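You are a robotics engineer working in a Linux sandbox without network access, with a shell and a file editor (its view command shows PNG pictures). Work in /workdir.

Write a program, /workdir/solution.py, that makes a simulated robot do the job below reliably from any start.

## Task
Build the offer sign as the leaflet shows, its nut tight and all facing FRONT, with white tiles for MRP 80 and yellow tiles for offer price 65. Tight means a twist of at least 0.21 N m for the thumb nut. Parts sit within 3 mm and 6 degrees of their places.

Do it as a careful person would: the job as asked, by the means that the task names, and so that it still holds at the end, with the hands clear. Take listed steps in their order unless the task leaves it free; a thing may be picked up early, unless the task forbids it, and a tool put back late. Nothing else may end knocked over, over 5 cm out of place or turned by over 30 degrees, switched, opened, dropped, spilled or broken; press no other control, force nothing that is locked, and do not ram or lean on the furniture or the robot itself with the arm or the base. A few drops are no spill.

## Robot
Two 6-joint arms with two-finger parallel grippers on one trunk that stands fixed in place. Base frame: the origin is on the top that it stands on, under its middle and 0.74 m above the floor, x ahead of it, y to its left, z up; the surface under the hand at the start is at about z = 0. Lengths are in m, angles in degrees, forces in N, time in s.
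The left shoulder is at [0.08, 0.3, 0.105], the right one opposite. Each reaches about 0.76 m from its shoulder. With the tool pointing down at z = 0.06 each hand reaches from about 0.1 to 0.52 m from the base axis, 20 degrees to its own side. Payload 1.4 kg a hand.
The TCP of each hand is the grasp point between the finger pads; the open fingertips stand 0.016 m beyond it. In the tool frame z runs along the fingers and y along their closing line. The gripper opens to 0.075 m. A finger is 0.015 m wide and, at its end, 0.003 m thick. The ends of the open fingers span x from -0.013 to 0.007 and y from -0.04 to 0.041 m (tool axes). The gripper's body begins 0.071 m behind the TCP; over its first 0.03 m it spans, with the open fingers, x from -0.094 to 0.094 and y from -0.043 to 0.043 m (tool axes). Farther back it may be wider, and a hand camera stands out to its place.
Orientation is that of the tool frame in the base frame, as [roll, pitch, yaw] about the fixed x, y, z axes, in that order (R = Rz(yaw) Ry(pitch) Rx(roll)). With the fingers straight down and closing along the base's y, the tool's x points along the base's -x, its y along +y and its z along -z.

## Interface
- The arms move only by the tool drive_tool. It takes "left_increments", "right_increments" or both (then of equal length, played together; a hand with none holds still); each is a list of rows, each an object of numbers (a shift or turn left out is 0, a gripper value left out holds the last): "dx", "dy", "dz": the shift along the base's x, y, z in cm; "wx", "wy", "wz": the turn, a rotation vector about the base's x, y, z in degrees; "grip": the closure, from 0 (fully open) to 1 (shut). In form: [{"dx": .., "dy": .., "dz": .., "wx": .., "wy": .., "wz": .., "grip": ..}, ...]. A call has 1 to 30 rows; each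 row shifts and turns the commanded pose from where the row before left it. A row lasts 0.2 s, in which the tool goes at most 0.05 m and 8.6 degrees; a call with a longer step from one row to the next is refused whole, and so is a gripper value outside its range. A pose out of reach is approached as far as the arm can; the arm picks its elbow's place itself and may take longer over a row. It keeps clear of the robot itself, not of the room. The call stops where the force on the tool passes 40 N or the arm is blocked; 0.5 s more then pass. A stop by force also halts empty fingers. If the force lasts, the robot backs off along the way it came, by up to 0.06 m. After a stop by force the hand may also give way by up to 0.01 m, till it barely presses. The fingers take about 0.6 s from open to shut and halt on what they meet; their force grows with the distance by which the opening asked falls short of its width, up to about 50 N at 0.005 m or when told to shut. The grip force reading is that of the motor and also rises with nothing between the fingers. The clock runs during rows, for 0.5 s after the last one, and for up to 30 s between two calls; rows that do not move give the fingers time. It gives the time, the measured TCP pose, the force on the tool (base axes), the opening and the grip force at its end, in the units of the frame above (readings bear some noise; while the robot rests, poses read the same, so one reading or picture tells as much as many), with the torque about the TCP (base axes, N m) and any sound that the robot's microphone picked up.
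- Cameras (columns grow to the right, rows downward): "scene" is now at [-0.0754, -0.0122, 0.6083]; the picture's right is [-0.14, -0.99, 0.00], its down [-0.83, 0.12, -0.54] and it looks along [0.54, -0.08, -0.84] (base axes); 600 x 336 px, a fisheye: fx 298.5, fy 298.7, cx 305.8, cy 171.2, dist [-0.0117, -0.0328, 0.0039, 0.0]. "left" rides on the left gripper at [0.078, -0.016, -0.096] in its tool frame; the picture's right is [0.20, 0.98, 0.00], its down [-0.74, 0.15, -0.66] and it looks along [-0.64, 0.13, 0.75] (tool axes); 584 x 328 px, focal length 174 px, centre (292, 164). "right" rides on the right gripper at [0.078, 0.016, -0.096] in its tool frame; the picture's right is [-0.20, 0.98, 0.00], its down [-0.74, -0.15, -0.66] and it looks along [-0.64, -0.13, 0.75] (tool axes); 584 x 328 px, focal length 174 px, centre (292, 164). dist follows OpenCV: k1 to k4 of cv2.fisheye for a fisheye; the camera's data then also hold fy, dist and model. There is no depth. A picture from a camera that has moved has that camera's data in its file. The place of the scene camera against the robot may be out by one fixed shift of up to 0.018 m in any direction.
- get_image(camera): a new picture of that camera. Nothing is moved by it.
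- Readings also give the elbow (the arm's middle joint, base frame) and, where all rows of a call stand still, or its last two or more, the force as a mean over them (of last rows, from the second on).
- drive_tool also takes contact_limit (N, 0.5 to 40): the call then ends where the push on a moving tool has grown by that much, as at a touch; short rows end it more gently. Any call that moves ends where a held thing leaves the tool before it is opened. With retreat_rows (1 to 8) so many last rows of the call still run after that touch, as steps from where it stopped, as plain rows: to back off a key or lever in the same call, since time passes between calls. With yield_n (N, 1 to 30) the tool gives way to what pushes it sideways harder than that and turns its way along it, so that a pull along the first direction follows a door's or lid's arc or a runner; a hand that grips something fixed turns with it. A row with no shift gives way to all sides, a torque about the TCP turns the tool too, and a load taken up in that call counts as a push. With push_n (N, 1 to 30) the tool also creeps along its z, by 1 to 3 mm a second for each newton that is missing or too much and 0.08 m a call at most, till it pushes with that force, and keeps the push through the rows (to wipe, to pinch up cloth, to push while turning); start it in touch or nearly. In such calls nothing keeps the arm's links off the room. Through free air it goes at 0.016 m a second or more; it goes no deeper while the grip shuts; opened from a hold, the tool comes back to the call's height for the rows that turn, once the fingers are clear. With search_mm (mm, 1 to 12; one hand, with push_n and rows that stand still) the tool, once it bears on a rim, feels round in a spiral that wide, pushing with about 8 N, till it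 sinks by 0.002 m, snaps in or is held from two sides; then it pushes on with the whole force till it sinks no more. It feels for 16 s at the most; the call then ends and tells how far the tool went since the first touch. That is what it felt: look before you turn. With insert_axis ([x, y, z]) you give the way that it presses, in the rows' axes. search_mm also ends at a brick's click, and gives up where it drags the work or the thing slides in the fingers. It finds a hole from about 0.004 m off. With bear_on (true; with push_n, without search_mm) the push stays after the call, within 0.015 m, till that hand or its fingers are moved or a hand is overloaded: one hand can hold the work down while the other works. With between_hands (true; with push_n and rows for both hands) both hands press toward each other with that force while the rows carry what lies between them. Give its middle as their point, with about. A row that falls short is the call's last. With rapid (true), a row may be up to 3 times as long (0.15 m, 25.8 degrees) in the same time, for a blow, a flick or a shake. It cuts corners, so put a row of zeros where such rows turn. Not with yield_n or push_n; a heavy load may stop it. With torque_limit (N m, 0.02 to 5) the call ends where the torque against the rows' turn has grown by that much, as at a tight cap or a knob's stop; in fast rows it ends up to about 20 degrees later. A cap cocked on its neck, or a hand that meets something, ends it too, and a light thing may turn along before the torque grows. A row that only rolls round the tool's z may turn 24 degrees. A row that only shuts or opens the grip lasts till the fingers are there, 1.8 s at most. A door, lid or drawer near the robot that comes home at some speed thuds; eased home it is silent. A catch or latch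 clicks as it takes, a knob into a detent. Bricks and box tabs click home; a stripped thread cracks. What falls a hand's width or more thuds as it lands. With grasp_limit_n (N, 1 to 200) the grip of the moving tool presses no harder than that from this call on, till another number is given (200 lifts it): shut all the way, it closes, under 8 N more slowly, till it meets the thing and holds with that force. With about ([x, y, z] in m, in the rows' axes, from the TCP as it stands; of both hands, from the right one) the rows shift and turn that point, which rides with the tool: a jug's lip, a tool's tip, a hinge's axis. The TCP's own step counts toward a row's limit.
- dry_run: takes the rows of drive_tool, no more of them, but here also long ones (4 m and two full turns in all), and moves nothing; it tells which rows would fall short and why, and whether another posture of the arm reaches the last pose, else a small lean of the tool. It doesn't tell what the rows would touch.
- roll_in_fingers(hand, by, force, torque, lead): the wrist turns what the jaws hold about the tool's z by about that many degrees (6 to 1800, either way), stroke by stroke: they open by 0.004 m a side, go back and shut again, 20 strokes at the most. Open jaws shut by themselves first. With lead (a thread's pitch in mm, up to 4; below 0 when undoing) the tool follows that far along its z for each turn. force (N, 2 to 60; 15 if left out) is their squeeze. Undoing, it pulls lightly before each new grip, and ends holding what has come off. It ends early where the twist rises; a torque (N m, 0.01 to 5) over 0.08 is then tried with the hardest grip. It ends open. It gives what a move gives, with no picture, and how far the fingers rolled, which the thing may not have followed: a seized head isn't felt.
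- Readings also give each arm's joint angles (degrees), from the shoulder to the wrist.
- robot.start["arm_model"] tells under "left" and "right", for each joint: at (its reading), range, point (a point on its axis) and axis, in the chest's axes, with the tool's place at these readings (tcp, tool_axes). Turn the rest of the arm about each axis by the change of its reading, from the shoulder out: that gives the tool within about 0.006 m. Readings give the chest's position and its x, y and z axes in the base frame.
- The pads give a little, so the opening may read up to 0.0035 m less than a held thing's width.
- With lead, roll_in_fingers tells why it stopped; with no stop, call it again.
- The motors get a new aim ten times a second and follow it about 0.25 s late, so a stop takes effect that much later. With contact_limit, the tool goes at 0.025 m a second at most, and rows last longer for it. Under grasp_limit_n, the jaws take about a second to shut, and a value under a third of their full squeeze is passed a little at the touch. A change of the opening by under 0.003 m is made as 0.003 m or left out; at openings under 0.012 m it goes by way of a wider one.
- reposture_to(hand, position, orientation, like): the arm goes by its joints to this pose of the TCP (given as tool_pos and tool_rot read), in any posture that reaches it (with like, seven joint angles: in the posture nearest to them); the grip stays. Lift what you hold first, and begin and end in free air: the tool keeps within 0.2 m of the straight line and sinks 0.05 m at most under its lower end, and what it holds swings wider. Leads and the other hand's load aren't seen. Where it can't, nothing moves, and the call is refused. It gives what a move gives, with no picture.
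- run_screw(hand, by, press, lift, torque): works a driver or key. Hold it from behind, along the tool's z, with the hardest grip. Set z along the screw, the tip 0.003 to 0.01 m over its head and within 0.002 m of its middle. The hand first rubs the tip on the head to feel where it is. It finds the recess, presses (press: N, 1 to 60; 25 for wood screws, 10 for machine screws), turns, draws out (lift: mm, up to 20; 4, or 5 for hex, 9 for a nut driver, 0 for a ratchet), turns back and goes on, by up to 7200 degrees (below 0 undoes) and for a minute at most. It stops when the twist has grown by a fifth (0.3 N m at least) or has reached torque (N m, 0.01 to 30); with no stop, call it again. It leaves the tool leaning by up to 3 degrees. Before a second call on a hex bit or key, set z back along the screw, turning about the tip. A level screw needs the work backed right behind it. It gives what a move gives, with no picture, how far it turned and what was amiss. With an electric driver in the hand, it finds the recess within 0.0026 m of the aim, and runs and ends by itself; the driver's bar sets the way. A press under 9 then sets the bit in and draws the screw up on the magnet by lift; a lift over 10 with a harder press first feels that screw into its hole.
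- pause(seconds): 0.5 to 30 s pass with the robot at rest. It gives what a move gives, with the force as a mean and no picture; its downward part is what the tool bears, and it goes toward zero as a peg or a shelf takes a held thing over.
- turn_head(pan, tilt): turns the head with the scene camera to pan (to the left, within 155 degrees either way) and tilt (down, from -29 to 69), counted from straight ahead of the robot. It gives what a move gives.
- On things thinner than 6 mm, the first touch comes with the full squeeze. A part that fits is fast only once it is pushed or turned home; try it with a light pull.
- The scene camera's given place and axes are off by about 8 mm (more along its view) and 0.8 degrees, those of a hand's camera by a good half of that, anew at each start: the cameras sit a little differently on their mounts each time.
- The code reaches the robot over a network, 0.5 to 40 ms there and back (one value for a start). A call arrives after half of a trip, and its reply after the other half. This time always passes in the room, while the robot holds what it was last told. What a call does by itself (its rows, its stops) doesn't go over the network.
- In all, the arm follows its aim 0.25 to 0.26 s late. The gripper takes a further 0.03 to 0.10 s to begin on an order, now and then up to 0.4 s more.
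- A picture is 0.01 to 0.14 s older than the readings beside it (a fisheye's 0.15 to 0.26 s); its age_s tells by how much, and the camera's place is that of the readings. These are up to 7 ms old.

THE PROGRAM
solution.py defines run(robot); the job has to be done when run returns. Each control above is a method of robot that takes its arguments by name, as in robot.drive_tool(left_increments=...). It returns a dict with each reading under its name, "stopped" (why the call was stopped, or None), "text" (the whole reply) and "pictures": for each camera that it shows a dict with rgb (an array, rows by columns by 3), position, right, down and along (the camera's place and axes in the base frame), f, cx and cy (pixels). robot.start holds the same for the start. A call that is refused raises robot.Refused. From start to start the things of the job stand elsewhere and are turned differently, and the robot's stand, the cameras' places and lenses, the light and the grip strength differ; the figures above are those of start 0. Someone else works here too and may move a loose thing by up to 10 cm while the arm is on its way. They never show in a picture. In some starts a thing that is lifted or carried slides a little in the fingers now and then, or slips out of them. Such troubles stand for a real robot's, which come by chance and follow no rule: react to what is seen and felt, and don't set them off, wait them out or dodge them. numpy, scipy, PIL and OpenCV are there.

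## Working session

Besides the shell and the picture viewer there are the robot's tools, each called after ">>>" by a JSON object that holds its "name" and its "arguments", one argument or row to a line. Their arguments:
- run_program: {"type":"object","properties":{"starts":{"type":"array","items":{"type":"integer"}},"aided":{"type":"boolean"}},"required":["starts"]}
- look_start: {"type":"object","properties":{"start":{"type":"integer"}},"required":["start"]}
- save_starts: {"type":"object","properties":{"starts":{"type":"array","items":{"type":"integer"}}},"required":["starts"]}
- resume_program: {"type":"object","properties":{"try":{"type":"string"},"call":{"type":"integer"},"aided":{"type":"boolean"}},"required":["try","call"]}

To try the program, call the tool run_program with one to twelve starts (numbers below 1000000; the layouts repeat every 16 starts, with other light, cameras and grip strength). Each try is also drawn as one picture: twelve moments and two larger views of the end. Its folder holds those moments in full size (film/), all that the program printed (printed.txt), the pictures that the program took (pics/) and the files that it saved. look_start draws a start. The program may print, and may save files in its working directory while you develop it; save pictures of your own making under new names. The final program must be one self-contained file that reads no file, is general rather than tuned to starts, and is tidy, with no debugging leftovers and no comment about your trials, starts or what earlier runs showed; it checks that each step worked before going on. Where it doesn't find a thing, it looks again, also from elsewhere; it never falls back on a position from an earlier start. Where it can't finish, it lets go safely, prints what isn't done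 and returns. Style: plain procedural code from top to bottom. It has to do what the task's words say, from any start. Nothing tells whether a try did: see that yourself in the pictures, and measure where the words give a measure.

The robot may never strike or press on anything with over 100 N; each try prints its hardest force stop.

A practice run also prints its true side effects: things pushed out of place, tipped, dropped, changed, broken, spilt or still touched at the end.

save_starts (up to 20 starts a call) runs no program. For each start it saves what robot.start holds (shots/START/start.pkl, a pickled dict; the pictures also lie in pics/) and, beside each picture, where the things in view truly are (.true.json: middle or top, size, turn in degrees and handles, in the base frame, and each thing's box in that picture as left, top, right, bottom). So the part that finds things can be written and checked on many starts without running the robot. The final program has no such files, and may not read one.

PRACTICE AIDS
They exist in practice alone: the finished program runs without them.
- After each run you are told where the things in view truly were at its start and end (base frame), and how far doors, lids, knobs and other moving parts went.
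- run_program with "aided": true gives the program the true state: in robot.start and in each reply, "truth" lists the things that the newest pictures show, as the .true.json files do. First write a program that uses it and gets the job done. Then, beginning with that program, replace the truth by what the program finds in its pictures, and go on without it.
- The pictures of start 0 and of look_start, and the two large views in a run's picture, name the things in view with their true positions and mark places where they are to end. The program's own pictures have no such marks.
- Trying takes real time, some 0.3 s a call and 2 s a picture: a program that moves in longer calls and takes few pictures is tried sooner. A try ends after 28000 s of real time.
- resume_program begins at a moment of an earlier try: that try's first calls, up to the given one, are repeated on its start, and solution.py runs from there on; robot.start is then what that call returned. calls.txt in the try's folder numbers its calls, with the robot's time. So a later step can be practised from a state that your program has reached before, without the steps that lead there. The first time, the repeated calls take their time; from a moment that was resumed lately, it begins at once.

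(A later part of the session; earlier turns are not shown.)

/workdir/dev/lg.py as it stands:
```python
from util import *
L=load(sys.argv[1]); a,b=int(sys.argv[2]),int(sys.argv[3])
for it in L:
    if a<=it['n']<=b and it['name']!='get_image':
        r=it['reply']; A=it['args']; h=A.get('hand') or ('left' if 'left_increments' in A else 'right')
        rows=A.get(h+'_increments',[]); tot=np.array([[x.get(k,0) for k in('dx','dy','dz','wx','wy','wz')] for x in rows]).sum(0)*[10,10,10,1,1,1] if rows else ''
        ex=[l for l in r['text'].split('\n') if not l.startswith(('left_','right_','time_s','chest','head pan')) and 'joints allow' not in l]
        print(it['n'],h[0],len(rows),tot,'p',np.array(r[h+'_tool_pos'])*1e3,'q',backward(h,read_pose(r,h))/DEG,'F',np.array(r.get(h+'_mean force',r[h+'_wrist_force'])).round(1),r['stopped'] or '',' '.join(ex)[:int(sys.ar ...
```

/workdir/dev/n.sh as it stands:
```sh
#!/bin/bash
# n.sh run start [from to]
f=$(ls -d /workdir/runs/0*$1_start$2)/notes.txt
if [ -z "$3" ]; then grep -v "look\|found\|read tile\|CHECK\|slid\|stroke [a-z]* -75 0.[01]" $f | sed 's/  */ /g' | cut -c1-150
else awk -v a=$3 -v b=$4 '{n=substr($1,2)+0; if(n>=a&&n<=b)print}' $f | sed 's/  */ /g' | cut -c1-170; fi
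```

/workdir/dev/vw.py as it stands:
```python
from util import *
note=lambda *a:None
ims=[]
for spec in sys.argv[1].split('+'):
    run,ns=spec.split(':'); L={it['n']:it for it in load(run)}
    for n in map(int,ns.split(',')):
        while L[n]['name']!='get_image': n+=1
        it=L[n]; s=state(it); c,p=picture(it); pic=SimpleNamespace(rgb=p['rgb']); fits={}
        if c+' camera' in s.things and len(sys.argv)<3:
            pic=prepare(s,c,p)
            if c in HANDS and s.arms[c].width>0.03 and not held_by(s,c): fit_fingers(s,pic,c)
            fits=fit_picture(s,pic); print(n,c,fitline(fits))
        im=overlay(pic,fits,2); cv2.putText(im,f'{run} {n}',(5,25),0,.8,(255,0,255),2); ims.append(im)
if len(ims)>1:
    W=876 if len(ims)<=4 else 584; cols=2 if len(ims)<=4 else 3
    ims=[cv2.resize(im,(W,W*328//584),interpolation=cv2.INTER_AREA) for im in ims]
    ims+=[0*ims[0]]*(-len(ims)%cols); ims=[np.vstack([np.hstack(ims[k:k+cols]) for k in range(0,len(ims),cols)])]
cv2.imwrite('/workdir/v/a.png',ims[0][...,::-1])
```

```bash
cd /workdir; sed -i 's/slid\\|stroke/slid\\|pushed\\|stroke/' dev/n.sh; dev/n.sh 28 3 20 62; for k in 4 6 7 15 18 21 24 25 30; do echo == $k; grep -h "PUSH\|foot err\|SLIDE" runs/028_start$k/notes.txt | sed 's/  */ /g' | awk '/PUSH|SLIDE/{if(l)print l; l=$1" "$3" "$4" "$(NF-1)$NF; next}{print l, $0; l=""}' | cut -c1-130 | head -12; done
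```

```text
#20 36s look scene foot:0.97 rail:0.99 rack:0.97 stan:0.94 nut:1.00 colu:1.00
#22 42s look right rail:0.99 stan:0.77 head:1.00
#22 42s rail front 1 0.885 0
#23 53s site 700 [ 192.2 -90.1 0. -0. -0. -120.5] 1.97 5.31 ['rail']
#23 67s PUSH right [-60.2 69.1 20. 0. 0. 180. ] [ 12.3 -39.7 -0. 0. -0. 34.5]
#25 71s look right foot:1.00 rail:0.98 rack:1.00 stan:0.87 head:1.00 nut:0.76 t3:0.79
#27 73s look right foot:0.94 rail:1.00 rack:1.00 stan:0.97 head:0.96 nut:0.61 t3:0.94
#30 74s pushed right F=[-4. -8.2 -1.4] T=[0.08, -0.02, -0.09] w=3.8 1 0 2.17 [-0.36 12.21 1.72]
#31 75s pushed right F=[-1.8 -9.2 -3.1] T=[0.04, 0.02, -0.1] w=3.8 1 0 4.19 [ 0. 11.58 1.32]
#32 75s pushed right F=[ -0.6 -10.1 -2.3] T=[0.06, 0.01, -0.06] w=3.5 1 0 5.88 [-0.3 9.54 0.45]
#33 76s pushed right F=[ 2.3 -8.7 -0.8] T=[-0.04, -0.02, 0.0] w=3.5 1 0 7.43 [-0.02 8.87 0.28]
#34 76s pushed right F=[ 1.6 -9.7 -0.5] T=[-0.12, -0.18, -0.02] w=3.5 1 0 8.82 [0.12 8.02 0.16]
#35 77s pushed right F=[ 3. -10.4 -0.3] T=[-0.21, -0.07, 0.03] w=3.5 1 1 9.72 [0.66 5.54 0.05]
#36 77s pushed right F=[ -0.6 -10.8 0.2] T=[-0.07, -0.12, -0.04] w=3.8 2 3 7.65 [ 3.04 -10.41 -1.14]
#37 78s pushed right F=[ 1.4 -11.3 0.3] T=[0.09, -0.02, -0.08] w=3.5 4 4 7.92 [-0.1 1.7 -2.22]
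#38 81s pushed right F=[ 2. -12.2 1.1] T=[0.0, -0.06, -0.1] w=3.5 5 5 8.62 [-1.84 3.19 -2.54]
#39 82s pushed right F=[ 3.5 -12.1 1.4] T=[0.0, -0.13, -0.08] w=3.5 6 6 9.46 [-2.74 3.29 -2.85]
#40 82s pushed right F=[ 4.3 -11.7 1.2] T=[-0.02, -0.17, -0.04] w=3.5 7 7 10 [-2.36 1.61 -3.11]
#41 83s pushed right F=[ 5.1 -10.9 1.7] T=[-0.04, -0.18, -0.12] w=3.5 8 8 10.4 [-1.92 -0.02 -3.48]
#42 83s pushed right F=[ 9.4 -4.7 5.4] T=[-0.09, -0.07, -0.01] w=3.5 8 8 10.7 [-2.12 -0.12 -3.38]
#43 84s pushed right F=[10.4 -4.1 5.7] T=[-0.09, -0.04, -0.1] w=3.2 8 8 11 [-1.92 -0.02 -3.38]
#44 84s pushed right F=[10.3 -5. 5.4] T=[-0.03, -0.03, -0.07] w=3.2 8 8 11.4 [-1.82 -0.02 -3.38]
#45 85s pushed right F=[10.1 -7.1 4.8] T=[-0.04, -0.01, 0.0] w=3.2 8 8 11.6 [-1.51 0.07 -3.46]
#49 88s look right foot:0.98 rail:1.00 stan:0.97 head:0.98 nut:1.00
#49 88s foot foot err [ 8.5 -1.5 0. -0.5] [-2.9 0.7 0. -0. -0. -0.9]
#51 91s look scene foot:1.00 rail:0.99 rack:0.97 stan:0.91 nut:1.00 colu:1.00
#51 102s site 0 [ 148.5 -95.5 0. 0. 0. -121.5] 0.281 3.51 []
#51 108s PICK column left 0.977 [ 0. 0. 45. -5.5 27.6 22. ]
#53 110s look left rail:1.00 stan:0.79 head:0.68 nut:1.00 colu:1.00
#55 112s look left stan:0.83 head:0.72 colu:1.00
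#59 114s lifted left F=[-0.5 0.3 -4.6] T=[-0.05, -0.03, 0.04] w=23.4
#62 120s look left foot:0.97 rail:0.99 rack:0.86 colu:1.00 t0:0.76 t1:0.69 t3:0.75 t4:0.68 t5:0.67
== 4
#23 PUSH right 40.] #46 88s foot foot err [ 2.4 -3.5 -0. 0.3] [-6.8 0.8 0. -0. -0. -2.4]
#48 PUSH right 40.] #71 109s foot foot err [ 4.5 -3.2 -0. 0.6] [ 3.2 -0.9 0. 0. -0. -2.7]
#73 PUSH right 30.] #102 132s foot foot err [ 3.5 -3.8 0. -0. ] [-1.2 0.7 0. 0. 0. -2.4]
#104 SLIDE right 0.-122.9] #122 153s foot foot err [ 3.1 -4.3 0. 0.3] [-1.5 2.4 -0. 0. -0. 0.2]
== 6
#45 PUSH left 40.] #70 122s foot foot err [ 1.6 -3.6 0. 0.1] [-1.8 -0.5 0. 0. 0. -1.4]
#72 PUSH left 40.] #99 144s foot foot err [ 1.3 -2.6 0. 0.1] [-0.3 3. -0. -0. -0. -6.2]
#101 PUSH left 22.] #123 162s foot foot err [ 0.1 -2.5 0. -0.1] [-3.2 1.5 0. 0. -0. -2.2]
#125 PUSH left -0.14.7] #151 179s foot foot err [-1.5 -3. 0. -0.7] [0.2 8.3 0. 0. 0. 5.8]
#153 SLIDE left 0.-57.6] #179 206s foot foot err [-0.5 -3.5 0. 0.3] [ 2.1 1.4 -0. 0. -0. 7.9]
== 7
#45 PUSH left -40.] #69 118s foot foot err [-11.7 2.1 0.1 -0. ] [ 1.7 -1.2 0. 0. -0. 6.9]
#71 PUSH left -40.] #96 140s foot foot err [-11.9 1.7 0.1 0.2] [-3.3 0.4 0. 0. -0. 2.3]
#98 PUSH left -40.]
#122 PUSH left -40.] #147 182s foot foot err [-11.1 1.8 0.1 0.4] [ 3.7 -3.6 0. -0. 0. 7.3]
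#149 PUSH left -22.] #169 198s foot foot err [-12.4 1.8 0.1 -0.1] [-1.7 10.5 0. 0. 0. -5.5]
== 15
#23 PUSH right 40.] #48 89s foot foot err [14.3 3. 0.1 -0.2] [-2.8 -5.6 0. 0. -0. 1.7]
#50 PUSH right 31.] #78 117s foot foot err [14.9 3.2 0. -0.1] [-1.6 -0.9 -0. -0. -0. -7.8]
#80 SLIDE right -0.-13.1] #96 140s foot foot err [14.8 2.3 0. 0.4] [ 0.8 5.3 -0. 0. 0. -15.5]
#98 PUSH right 0.15.5] #123 158s foot foot err [14.3 3.2 0. 0.4] [-1.1 1.2 0. 0. 0. -2.4]
#125 SLIDE right 0.-15.6] #144 179s foot foot err [14.1 1.7 0. 0.5] [ 0.8 -1.4 0. -0. -0. 0. ]
== 18
#23 PUSH right 40.] #59 88s foot foot err [16.6 -0.1 0. 0. ] [ 1.2 1.7 0. -0. -0. -10.8]
#61 PUSH right 0.37.5] #86 115s foot foot err [16.3 0.5 0. 0.1] [ 2. 1.7 -0. -0. -0. -2.4]
== 21
#44 PUSH right 40.] #76 113s foot foot err [3.7 1.8 0. 0.5] [-1.3 1.7 0. 0. 0. -7.4]
#78 PUSH right 40.] #102 133s foot foot err [3.2 2.9 0. 0.2] [ 1.4 2.4 0. 0. -0. -4.3]
#104 PUSH right 40.] #131 155s foot foot err [3.2 2.1 0. 0.3] [ 0. 1.6 0. -0. 0. -5.8]
#133 PUSH right 40.] #157 176s foot foot err [ 2.3 2.8 0. -0.3] [ 3.4 5.2 -0. -0. -0. -6.7]
#197 SLIDE right 0.-48.3] #221 249s foot foot err [ 2.2 1.6 0. -0.5] [-0.1 -0.8 -0. 0. -0. 9.8]
#223 PUSH left 0.-9.9] #244 269s foot foot err [ 2.4 1.6 0. -0.2] [ 0.1 -0.6 0. -0. 0. -0. ]
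== 24
#23 PUSH left -40.] #48 94s foot foot err [-6.4 1.9 0. 0.2] [ 2.1 0.1 0. -0. -0. 6.7]
#50 PUSH right -40.]
#69 PUSH right -40.] #94 148s foot foot err [-7.5 1.4 0.1 -0.4] [-2.2 4.9 -0. -0. 0. 4.7]
#96 SLIDE left -0.-65.4] #120 174s foot foot err [-8. 1.3 0. 0.3] [ 0.8 -0.8 -0.1 -0. -0. -3.3]
== 25
#23 PUSH right 22.] #44 81s foot foot err [ 1.4 -0.6 0. -0.2] [-1.1 0.2 0. -0. -0. -2.2]
#46 PUSH left 22.] #65 104s foot foot err [ 1.2 -1.8 0. -0. ] [ 2.1 1.9 -0. 0. -0. 1.6]
#68 PUSH right 0.19.6] #86 123s foot foot err [-0.5 -2.1 0. -0.3] [ 1.4 6.6 0. 0. -0. 3.3]
== 30
#23 PUSH right -22.] #43 97s foot foot err [0.4 0. 0. 0.3] [ 2.3 -1.1 0. -0. 0. 4.2]
#45 PUSH right -40.] #70 120s foot foot err [-0.6 -0.7 0. 0.4] [ 0.5 2.5 0. -0. 0. 4. ]
#72 PUSH right 0.-30.9] #102 144s foot foot err [-2.7 -1.6 0. -0.3] [-1.5 7.1 0. 0. 0. -2.9]
#138 SLIDE right 0.-73.3] #166 214s foot foot err [-2.6 -1.4 0. -0.2] [-0.2 0.6 -0. 0. -0. 3.1]
#189 SLIDE right -70.] #208 280s foot foot err [-3.5 -0.7 0. 0.5] [ 2.3 2.6 -0. 0. 0. 1.6]
```

```bash
cd /workdir; dev/n.sh 28 21 | grep -v "lined\|lower\|dip" | sed -n '18,60p'; echo; dev/n.sh 28 28; dev/n.sh 28 30 | tail -22
```

```text
#176 208s set down rail err [ 2.1 3. 0. -0. ]
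#178 210s PICK nut right 1 [ 0. 0. 19.5 0. 0. 135. ]
#187 217s lifted right F=[-0.3 -2.2 -3.8] T=[0.11, 0.02, 0.03] w=30.8
#194 223s set down nut err [ 2.1 1.8 -0. -0. ]
#197 229s SLIDE right [ 0. 0. 82. -0. -0. -165.] [169.8 35. 0. -0. 0. -48.3]
#221 249s foot foot err [ 2.2 1.6 0. -0.5] [-0.1 -0.8 -0. 0. -0. 9.8]
#223 254s site 0 [169.1 34.6 0. 0. 0. -38.5] 0.224 4.37 []
#223 255s site 1 [169.8 35. 0. 0. 0. -48.4] 1.11 2.45 []
#223 255s PUSH left [ 47.5 69.2 20. 0. 0. -15. ] [ -1. -12. 0. -0. 0. -9.9]
#244 269s foot foot err [ 2.4 1.6 0. -0.2] [ 0.1 -0.6 0. -0. 0. -0. ]
#246 276s site 0 [160.3 25.6 0. 0. -0. -48.3] 0.316 1.65 []
#246 276s PICK column left 0.987 [ 0. 0. 58. -47.6 -9.5 -151. ]
#253 282s lifted left F=[ 0.7 1.5 -4.8] T=[-0.06, -0.1, 0.0] w=23.4
#291 314s placed column [ 0.1 -0.2 0.4 0.2 0.2 0. ] err [ 2.2 2.3 0.4 -0. ]
#294 318s PICK rail left 1 [ 0. 0. 22.5 0. -7. 0. ]
#300 324s SETBACK the left arm stopped: stopped in row 9 (left hand): the force on the tool passed its limit at 42 N (the readings are from after the 
#302 328s PICK rail left 1 [ 0. 0. 22.5 0. -7. 0. ]
#310 335s lifted left F=[-0.2 -0.8 -5.2] T=[0.0, -0.04, -0.01] w=27.8
#357 408s NOT IN rail [-16.15]
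#373 425s placed rail [ 0.4 -0.4 -0.1 0.1 0.1 -0.2] err [ 2.1 1.9 -0. 0.3]
#376 430s PICK nut right 1 [ 0. 0. 19.5 9.6 1.9 -157.2]
#393 440s SETBACK the fingers don't get round the nut
#396 446s PICK nut right 1 [ 0. 0. 19.5 9.6 1.9 -157.2]
#413 455s SETBACK the fingers don't get round the nut
#416 461s PICK nut right 1 [ 0. 0. 19.5 9.6 1.9 -157.2]
#433 470s SETBACK the fingers don't get round the nut
#436 475s PICK nut right 1 [ 0. 0. 19.5 9.6 1.9 -157.2]
#453 484s SETBACK the fingers don't get round the nut
#456 489s PICK nut right 1 [ 0. 0. 19.5 9.6 1.9 -157.2]
#473 498s SETBACK the fingers don't get round the nut

#22 51s rail front 1 0 0
#23 63s site 700 [ 192.2 -90.1 0. -0. -0. -120.5] 2.6 3.99 ['column']
#23 66s PUSH left [ 47.7 -70.7 20. -0. -0. -165. ] [-16.4 45. 0. -0. 0. 40. ]
#23 66s SETBACK the left arm finds no clear way
#25 77s site 338 [ 181.9 -28.3 0. -0. -0. -130.1] 1.81 4.57 []
#25 80s site 458 [152.7 -76.3 0. 0. 0. -82.4] 2.33 3.68 []
#25 85s PUSH left [ 47.7 -70.7 20. -0. -0. -165. ] [-16.4 45. 0. -0. -0. 40. ]
#25 85s SETBACK the left arm finds no clear way
#27 96s site 829 [171.8 -99.6 0. -0. -0. -96. ] 2.24 3.61 []
#27 97s PUSH left [ 47.7 -70.7 20. -0. -0. -165. ] [-16.4 45. -0. 0. -0. 40. ]
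#27 97s SETBACK the left arm finds no clear way
#29 103s site 873 [ 173.9 -56.1 0. -0. -0. -105.6] 2.07 3.43 []
#29 104s PUSH left [ 47.7 -70.7 20. -0. -0. -165. ] [-16.4 45. 0. -0. -0. 40. ]
#29 104s SETBACK the left arm finds no clear way
#31 118s site 946 [ 173.8 -38.6 0. -0. -0. -105.3] 2.04 3.37 []
#31 120s PUSH left [ 47.7 -70.7 20. -0. -0. -165. ] [-16.4 45. -0. 0. -0. 40. ]
#31 120s SETBACK the left arm finds no clear way
#130 176s rail front -1 0.106 0.169
#130 176s SETBACK the rail's lettering can't be made out
#136 184s rail front -1 0 0
#138 189s site 60 [ 260.1 -138.8 0. 0. 0. -73.3] 0.728 8.85 []
#138 192s site 1 [ 265.9 -108.7 0. 0. 0. -73.3] 0.846 4.43 []
#138 195s SLIDE right [ 0. 0. 82. -0. -0. -165.] [ 265.9 -108.7 0. -0. 0. -73.3]
#166 214s foot foot err [-2.6 -1.4 0. -0.2] [-0.2 0.6 -0. 0. -0. 3.1]
#168 222s site 0 [ 266.4 -108.3 0. -0. 0. -70.1] 0.162 4.64 []
#168 226s site 207 [168.8 -79.6 0. 0. 0. -70.1] 1.8 3.48 ['rail', 'column']
#168 227s PICK column left 1 [ 0. 0. 45. 0. 0. 67.5]
#176 235s lifted left F=[-0.8 0. -5. ] T=[-0.02, -0.06, 0.05] w=24.9
#183 240s set down column err [-3.7 -0.5 0. 0. ]
#185 245s SETBACK there is no spot to set the rail aside
#187 249s site 0 [ 265.9 -107.8 0. -0. 0. -70. ] 0.163 4.69 []
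#187 250s site 122 [191.1 -85.5 0. 0. 0. -70. ] 1.16 3.33 ['rail']
#187 254s SETBACK there is no spot to set the rail aside
#189 260s site 0 [ 265.9 -107.7 0. -0. 0. -70. ] 0.163 4.69 []
#189 262s site 97 [232.3 -70.4 0. 0. 0. -70. ] 0.732 3.21 []
#189 265s SLIDE right [ 0. 0. 82. 0. 0. 120.] [232.3 -70.4 0. -0. 0. -70. ]
#208 280s foot foot err [-3.5 -0.7 0. 0.5] [ 2.3 2.6 -0. 0. 0. 1.6]
#210 284s site 0 [235.5 -71.6 0. -0. 0. -68.5] 0.248 2.9 []
#210 288s SETBACK there is no spot to set the rail aside
```

```bash
cd /workdir; grep -B1 "rail front" runs/028_start{25,6,30}/notes.txt | cut -c1-150 | grep -v "^--"; dev/n.sh 28 7 108 122; dev/n.sh 28 24 58 68;  dev/n.sh 28 24 | grep -B2 "SETBACK"
```

```text
runs/028_start25/notes.txt-#22 52s    look right foot:0.70 rail:1.00 stan:0.77 head:1.00 t3:0.97 t4:0.86 t5:0.82
runs/028_start25/notes.txt:#22 52s rail front 1 0.912 0
runs/028_start25/notes.txt-#97 141s    look right foot:0.98 rail:0.82 rack:0.74 stan:0.80
runs/028_start25/notes.txt:#97 141s rail front 1 0.936 0.376
runs/028_start25/notes.txt-#103 146s    look right rail:0.77 rack:1.00 t5:0.45
runs/028_start25/notes.txt:#103 146s rail front 1 0.964 0.549
runs/028_start25/notes.txt-#108 152s    look right foot:0.75 rail:0.80 rack:0.77 t3:0.96 t4:0.88 t5:0.94
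runs/028_start25/notes.txt:#108 152s rail front 1 0.947 0.37
runs/028_start25/notes.txt-#113 157s    look right foot:1.00 rail:0.87 rack:0.85 t2:0.50 t4:0.92 t5:0.94
runs/028_start25/notes.txt:#113 157s rail front 1 0.941 0.323
runs/028_start6/notes.txt-#22 49s    look right foot:0.67 rail:1.00 rack:0.31! stan:0.87 nut:1.00
runs/028_start6/notes.txt:#22 50s rail front -1 0.0868 0.0635
runs/028_start6/notes.txt-#27 61s    look right foot:0.84 rail:0.85 rack:0.52 t0:0.71 t1:0.50 t2:0.76 t3:0.81 t4:0.50
runs/028_start6/notes.txt:#27 61s rail front 1 0.944 0.28
runs/028_start6/notes.txt-#33 74s    look left  foot:0.98 rail:0.84 rack:1.00 nut:0.83 t0:0.00!
runs/028_start6/notes.txt:#33 74s rail front 1 0.969 0.106
runs/028_start6/notes.txt-#39 83s    look left  foot:0.62 rail:0.85 rack:0.89 t0:1.00 t2:0.54 t3:0.86 t4:0.83 t5:0.94
runs/028_start6/notes.txt:#39 83s rail front 1 0.958 0.291
runs/028_start6/notes.txt-#44 90s    look right foot:0.86 rail:0.95 rack:0.91 stan:0.55 head:0.83 nut:0.99 t0:0.50 t3:1.00
runs/028_start6/notes.txt:#44 90s rail front -1 0 0
runs/028_start30/notes.txt-#22 55s    look left  foot:0.77 rail:0.99 rack:0.97 t0:1.00 t1:0.49 t2:0.68 t3:0.91 t4:0.00! t5:0.16!
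runs/028_start30/notes.txt:#22 55s rail front 1 0.88 0
runs/028_start30/notes.txt-#130 176s    look right foot:1.00 rail:1.00 rack:0.92 t0:1.00 t1:1.00 t2:0.91 t3:0.87
runs/028_start30/notes.txt:#130 176s rail front -1 0.106 0.169
runs/028_start30/notes.txt-#136 184s    look left  rail:1.00 rack:1.00 t0:0.61 t1:0.42! t2:0.60
runs/028_start30/notes.txt:#136 184s rail front -1 0 0
#110 151s pushed left F=[-4. 7.8 1.1] T=[-0.07, -0.03, 0.09] w=3.0 1 0 2.5 [ 6.46 -11.44 -3.2 ]
#111 152s pushed left F=[-2.8 8.1 1.9] T=[-0.07, 0.01, 0.1] w=3.0 1 0 4.93 [ 6.16 -10.95 -3.28]
#112 152s pushed left F=[-3.7 10.3 2.4] T=[-0.05, -0.03, 0.1] w=2.7 1 0 7.24 [ 5.84 -10.47 -3.39]
#113 153s pushed left F=[-2.6 10.3 3.3] T=[0.1, -0.02, 0.08] w=2.7 1 0 9.46 [ 5.24 -10.08 -3.36]
#114 154s pushed left F=[-2.3 11. 4.1] T=[0.16, 0.03, 0.05] w=2.7 1 0 11.6 [ 4.92 -9.85 -3.29]
#115 154s pushed left F=[-2.9 13.9 4.5] T=[0.18, 0.0, 0.03] w=2.4 1 0 13.6 [ 4.48 -9.35 -3.44]
#116 155s pushed left F=[-3. 15.4 5.7] T=[0.1, -0.23, 0.02] w=2.4 1 0 15.5 [ 3.81 -8.4 -3.24]
#117 155s pushed left F=[-4.4 17.3 6.2] T=[0.18, 0.0, 0.08] w=2.2 1 0 17 [ 3.23 -7.35 -3.8 ]
#118 156s SETBACK the left arm stopped: stopped in row 4 (left hand): the arm was blocked (hand on something outside); the commanded pose is now the measured one
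#121 158s look scene foot:0.90 rail:0.95 rack:0.98 stan:0.84 nut:1.00 colu:1.00
#122 159s look scene foot:0.91 rail:0.96 rack:0.98 stan:0.82 nut:1.00 colu:1.00
#122 162s site 83 [302.3 143.5 0. 0. 0. 19.2] 1.33 6.33 ['nut']
#122 162s site 1 [152.1 52.8 0. 0. 0. -47.1] 1.74 3.62 []
#122 164s PUSH left [ 44.4 74.1 20. 0. 0. -45. ] [-16.4 -45. 0. -0. -0. -40. ]
#58 107s pushed right F=[-1.8 -5. -1.3] T=[-0.01, 0.01, 0.0] w=3.2 1 0 5 [ 5.84 14.85 -0.25]
#59 107s pushed right F=[-2. -5.8 -0.9] T=[-0.08, 0.16, -0.02] w=3.2 1 0 7.5 [ 5.43 14.4 -0.39]
#60 108s pushed right F=[-4.1 -7.3 0.2] T=[0.06, -0.04, -0.01] w=2.8 1 0 10 [ 4.44 13.09 -0.89]
#61 108s pushed right F=[ -6.1 -11.7 1.3] T=[0.17, -0.06, 0.11] w=2.8 1 0 12.3 [ 3.49 11.82 -1.14]
#62 109s pushed right F=[ -6.6 -11.9 2. ] T=[-0.06, 0.13, -0.01] w=2.8 1 0 14 [ 1.88 8.6 -1.78]
#63 110s SETBACK the right arm stopped: stopped in row 4 (right hand): the arm was blocked (hand on something outside); the commanded pose is now the measured one
#68 113s look scene foot:0.85 rail:0.99 rack:0.98 stan:0.96 nut:1.00 colu:1.00
#48 94s foot foot err [-6.4 1.9 0. 0.2] [ 2.1 0.1 0. -0. -0. 6.7]
#50 100s PUSH right [-44.4 -74.1 20. 0. 0. 135. ] [ 16.4 45. 0. -0. -0. -40. ]
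#63 110s SETBACK the right arm stopped: stopped in row 4 (right hand): the arm was blocked (hand on something outside); the commanded pose is now the 
--
#227 269s placed column [ 0.1 0. -0.3 -0.2 0.2 -0. ] err [-9.5 1.2 -0.3 -0. ]
#230 273s PICK rail right 1 [ 0. 0. 22.5 11. -0. 179.7]
#245 280s SETBACK the fingers don't get round the rail
#247 284s PICK rail right 1 [ 0. 0. 22.5 11. -0. 179.7]
#262 291s SETBACK the fingers don't get round the rail
--
#596 600s dip left [ 2. 0.2 -1. 0.2 -0.3 -0.3] F=[-1.8 3.2 2.5] T=[0.15, -0.04, -0.02] w=30.0
#597 601s NOT IN nut [-0.68]
#598 602s SETBACK the nut doesn't go in
```

```bash
cd /workdir/dev; python vw.py 28/25:97+28/6:22,27+28/30:130; python lg.py 28/21 294 301 200; python lg.py 28/21 377 393 100;  python lg.py 28/24 231 245 100
```

```text
97 right foot:0.98 rail:0.82 rack:0.74 stan:0.80
22 right foot:0.67 rail:1.00 rack:0.31! stan:0.87 nut:1.00
27 right foot:0.84 rail:0.85 rack:0.52 t0:0.71 t1:0.50 t2:0.76 t3:0.81 t4:0.50
130 right foot:1.00 rail:1.00 rack:0.92 t0:1.00 t1:1.00 t2:0.91 t3:0.87
295 l 17 [-142.85  -67.95 -225.85  -44.79   17.62   94.64] p [202.  399.9  83.5] q [ 42.84 -21.33 130.32  71.32  -7.02 -87.71] F [4.3 1.2 2. ]  
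297 l 8 [  3.27   4.03 -50.17   0.16   0.19   0.29] p [201.4 397.7  65.8] q [ 42.96 -21.68 134.64  67.02  -6.5  -88.05] F [-4.4 -5.  34.2]  
300 l 9 [ -0.2   -3.33 -13.16  -0.34   0.14  -0.62] p [208.  398.7  64.2] q [ 42.67 -22.58 135.68  64.62  -5.53 -88.01] F [-8.  -7.2 38.7] stopped in row 9 (left hand): the force on the tool passed its limit at 42 N (the readings are from after the stop); the commanded pose is now the measured one stops so far: 1, the hardest at 42 N stopped in row 9 (left hand): the force on the tool passed its limit at 42 N (the readings are from after the stop); the commanded pose is now the measured one
301 l 17 [134.84  59.76 239.71  46.33 -14.84 -94.65] p [334.9 458.1 298.8] q [ 28.94 -11.06  81.81  64.98  -2.12  -1.05] F [-4.2 -0.4 -6.3]  stops so far: 1, the hardest at 42 N
377 r 30 [-164.19  363.82 -206.34  -60.04   33.01  187.25] p [168.8 -94.7 103.6] q [ 79.9  -10.28 120.99  69.84   9.6  -90.2 ] F [-1.   0.2  1.9]  stops so far: 1, the hardest at 42 N
378 r 3 [ -0.12   0.89 -22.87  -0.19   0.05  -0.45] p [169.4 -88.9  80.1] q [ 80.01  -8.57 125.    63.56   9.6  -90.09] F [0.7 0.2 2.6]  stops so far: 1, the hardest at 42 N
380 r 8 [ -2.31  -2.39 -46.39  -0.16   0.94   0.63] p [168.4 -90.1  34.4] q [ 80.14  -5.34 133.13  52.47   9.5  -90.81] F [-1.4  0.2  2.6]  stops so far: 1, the hardest at 42 N
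383 r 4 [ 0.86  1.67 -5.85  1.66 -0.34 -0.2 ] p [168.7 -89.1  25.8] q [ 80.1   -5.34 135.29  49.03   9.49 -90.76] F [-0.2  2.7  1.6]  stops so far: 1, the hardest at 42 N
384 r 3 [-0.25 -0.47 -1.63 -1.58  0.09 -0.42] p [168.3 -90.6  22.9] q [ 80.14  -4.53 135.29  49.13   9.5  -90.67] F [-1.1 -2.3  0.2]  stops so far: 1, the hardest at 42 N
385 r 3 [ 0.07  0.51  2.52  0.46 -0.42  0.02] p [168.4 -91.   23. ] q [ 80.1   -4.53 135.27  49.25   9.5  -90.7 ] F [-1.1 -2.7 -0.8]  stops so far: 1, the hardest at 42 N
386 r 3 [ 0.06 -0.56  0.28 -0.05  0.14 -0.01] p [168.4 -91.1  23. ] q [ 80.09  -4.56 135.29  49.25   9.5  -90.7 ] F [-1.2 -2.3 -0.7]  stops so far: 1, the hardest at 42 N
387 r 3 [ 0.04 -0.4   0.27  0.03  0.11  0.01] p [168.  -92.1  23.2] q [ 80.15  -4.59 135.27  49.58   9.5  -90.79] F [ 0.1 -2.2 -1.3]  stops so far: 1, the hardest at 42 N
388 r 3 [0.06 0.05 0.32 0.09 0.12 0.05] p [168.2 -92.2  23.3] q [ 80.1   -4.59 135.25  49.62   9.5  -90.75] F [-0.8 -1.4 -1.4]  stops so far: 1, the hardest at 42 N
389 r 3 [ 0.05 -0.41  0.27 -0.02  0.14 -0.02] p [168.2 -92.1  23.3] q [ 80.1   -4.57 135.23  49.61   9.5  -90.74] F [-0.4 -1.7 -0.8]  stops so far: 1, the hardest at 42 N
390 r 3 [ 0.05 -0.39  0.28 -0.01  0.13 -0.01] p [169.  -93.4  23.1] q [ 79.84  -4.53 135.24  49.77   9.51 -90.67] F [-1.3 -0.8 -1.7]  stops so far: 1, the hardest at 42 N
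391 r 3 [-1.55  0.49  0.16  0.02  0.14  0.43] p [168.9 -93.   23.1] q [ 79.82  -4.52 135.2   49.76   9.41 -90.9 ] F [-0.6  1.1 -1.6]  stops so far: 1, the hardest at 42 N
392 r 3 [-0.11 -0.8   0.24  0.08  0.2  -0.6 ] p [168.8 -93.3  23.1] q [ 79.83  -4.56 135.24  49.78   9.41 -90.78] F [-0.5  1.3 -1.7]  stops so far: 1, the hardest at 42 N
393 r 3 [ 0.01 -0.43  0.29  0.05  0.1  -0.02] p [168.8 -93.5  23.2] q [ 79.82  -4.61 135.26  49.81   9.41 -90.79] F [-0.2  1.5 -2. ]  stops so far: 1, the hardest at 42 N
231 r 17 [  79.06  442.02 -222.51   25.11   34.12  -16.8 ] p [422.8 -24.   82.9] q [33.68 46.87 47.54 86.62  5.26 87.08] F [-9.5 -6.5 -4.3]  stops so far: 1
233 r 8 [  1.83   1.95 -39.34   0.83  -2.09  -0.27] p [422.9 -23.9  32.1] q [33.9  46.14 60.34 74.78  5.86 87.74] F [9.9 6.2 0.9]  stops so far: 1
235 r 3 [ -0.21   1.43 -11.15   0.11  -0.24   0.01] p [422.6 -24.2  21.5] q [33.95 45.82 63.29 71.89  6.04 88.17] F [9.7 5.9 0.8]  stops so far: 1
236 r 3 [-0.1  -0.95 -1.49  0.78  1.66  0.6 ] p [422.5 -24.7  21.5] q [33.62 45.9  63.25 71.93  5.25 87.63] F [-1.5 -0.5 -1.7]  stops so far: 1
237 r 3 [ 0.86 -0.47  0.36  0.56  0.25 -0.73] p [422.3 -23.8  21.9] q [33.57 45.87 63.25 71.88  4.85 87.67] F [ 1.4  1.7 -1. ]  stops so far: 1
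238 r 3 [ 0.1   0.27  0.48  0.23 -0.03 -0.08] p [422.3 -23.9  22. ] q [33.56 45.84 63.28 71.89  4.84 87.76] F [ 0.9  1.7 -1.2]  stops so far: 1
239 r 3 [-0.34  0.13  0.52  0.18 -0.03  0.66] p [421.6 -22.6  22. ] q [33.6  45.92 63.19 71.91  4.45 87.69] F [ 0.2  1.  -1.4]  stops so far: 1
240 r 3 [ 1.9  -2.16 -0.36 -0.84 -0.67 -0.66] p [422.1 -23.   22.1] q [33.56 45.95 63.1  71.97  4.54 87.75] F [ 2.1  2.9 -0.9]  stops so far: 1
241 r 3 [-0.92  0.82  0.54  0.46  0.24  0.67] p [421.9 -23.   22.1] q [33.57 45.91 63.18 71.93  4.54 87.76] F [-0.8  0.3 -1.6]  stops so far: 1
242 r 3 [ 0.01  0.13  0.48  0.08 -0.13  0.12] p [421.9 -23.1  22.3] q [33.53 45.94 63.09 71.96  4.45 87.32] F [ 1.7  2.2 -0.8]  stops so far: 1
243 r 3 [ 0.42  0.21  0.34  0.15 -0.05 -0.49] p [421.9 -23.1  22.4] q [33.53 45.94 63.07 71.98  4.45 87.32] F [ 2.5  2.5 -1. ]  stops so far: 1
244 r 3 [ 0.09  0.06  0.38  0.06 -0.1   0.  ] p [423.1 -23.   22.8] q [33.49 45.85 63.12 71.72  4.54 87.35] F [7.2 5.8 0.6]  stops so far: 1
245 r 3 [-2.15 -2.07  0.52 -0.37  0.41 -0.08] p [422.7 -23.3  22.8] q [33.45 45.83 63.16 71.8   4.44 87.32] F [ 5.8  4.3 -0.5]  stops so far: 1
```

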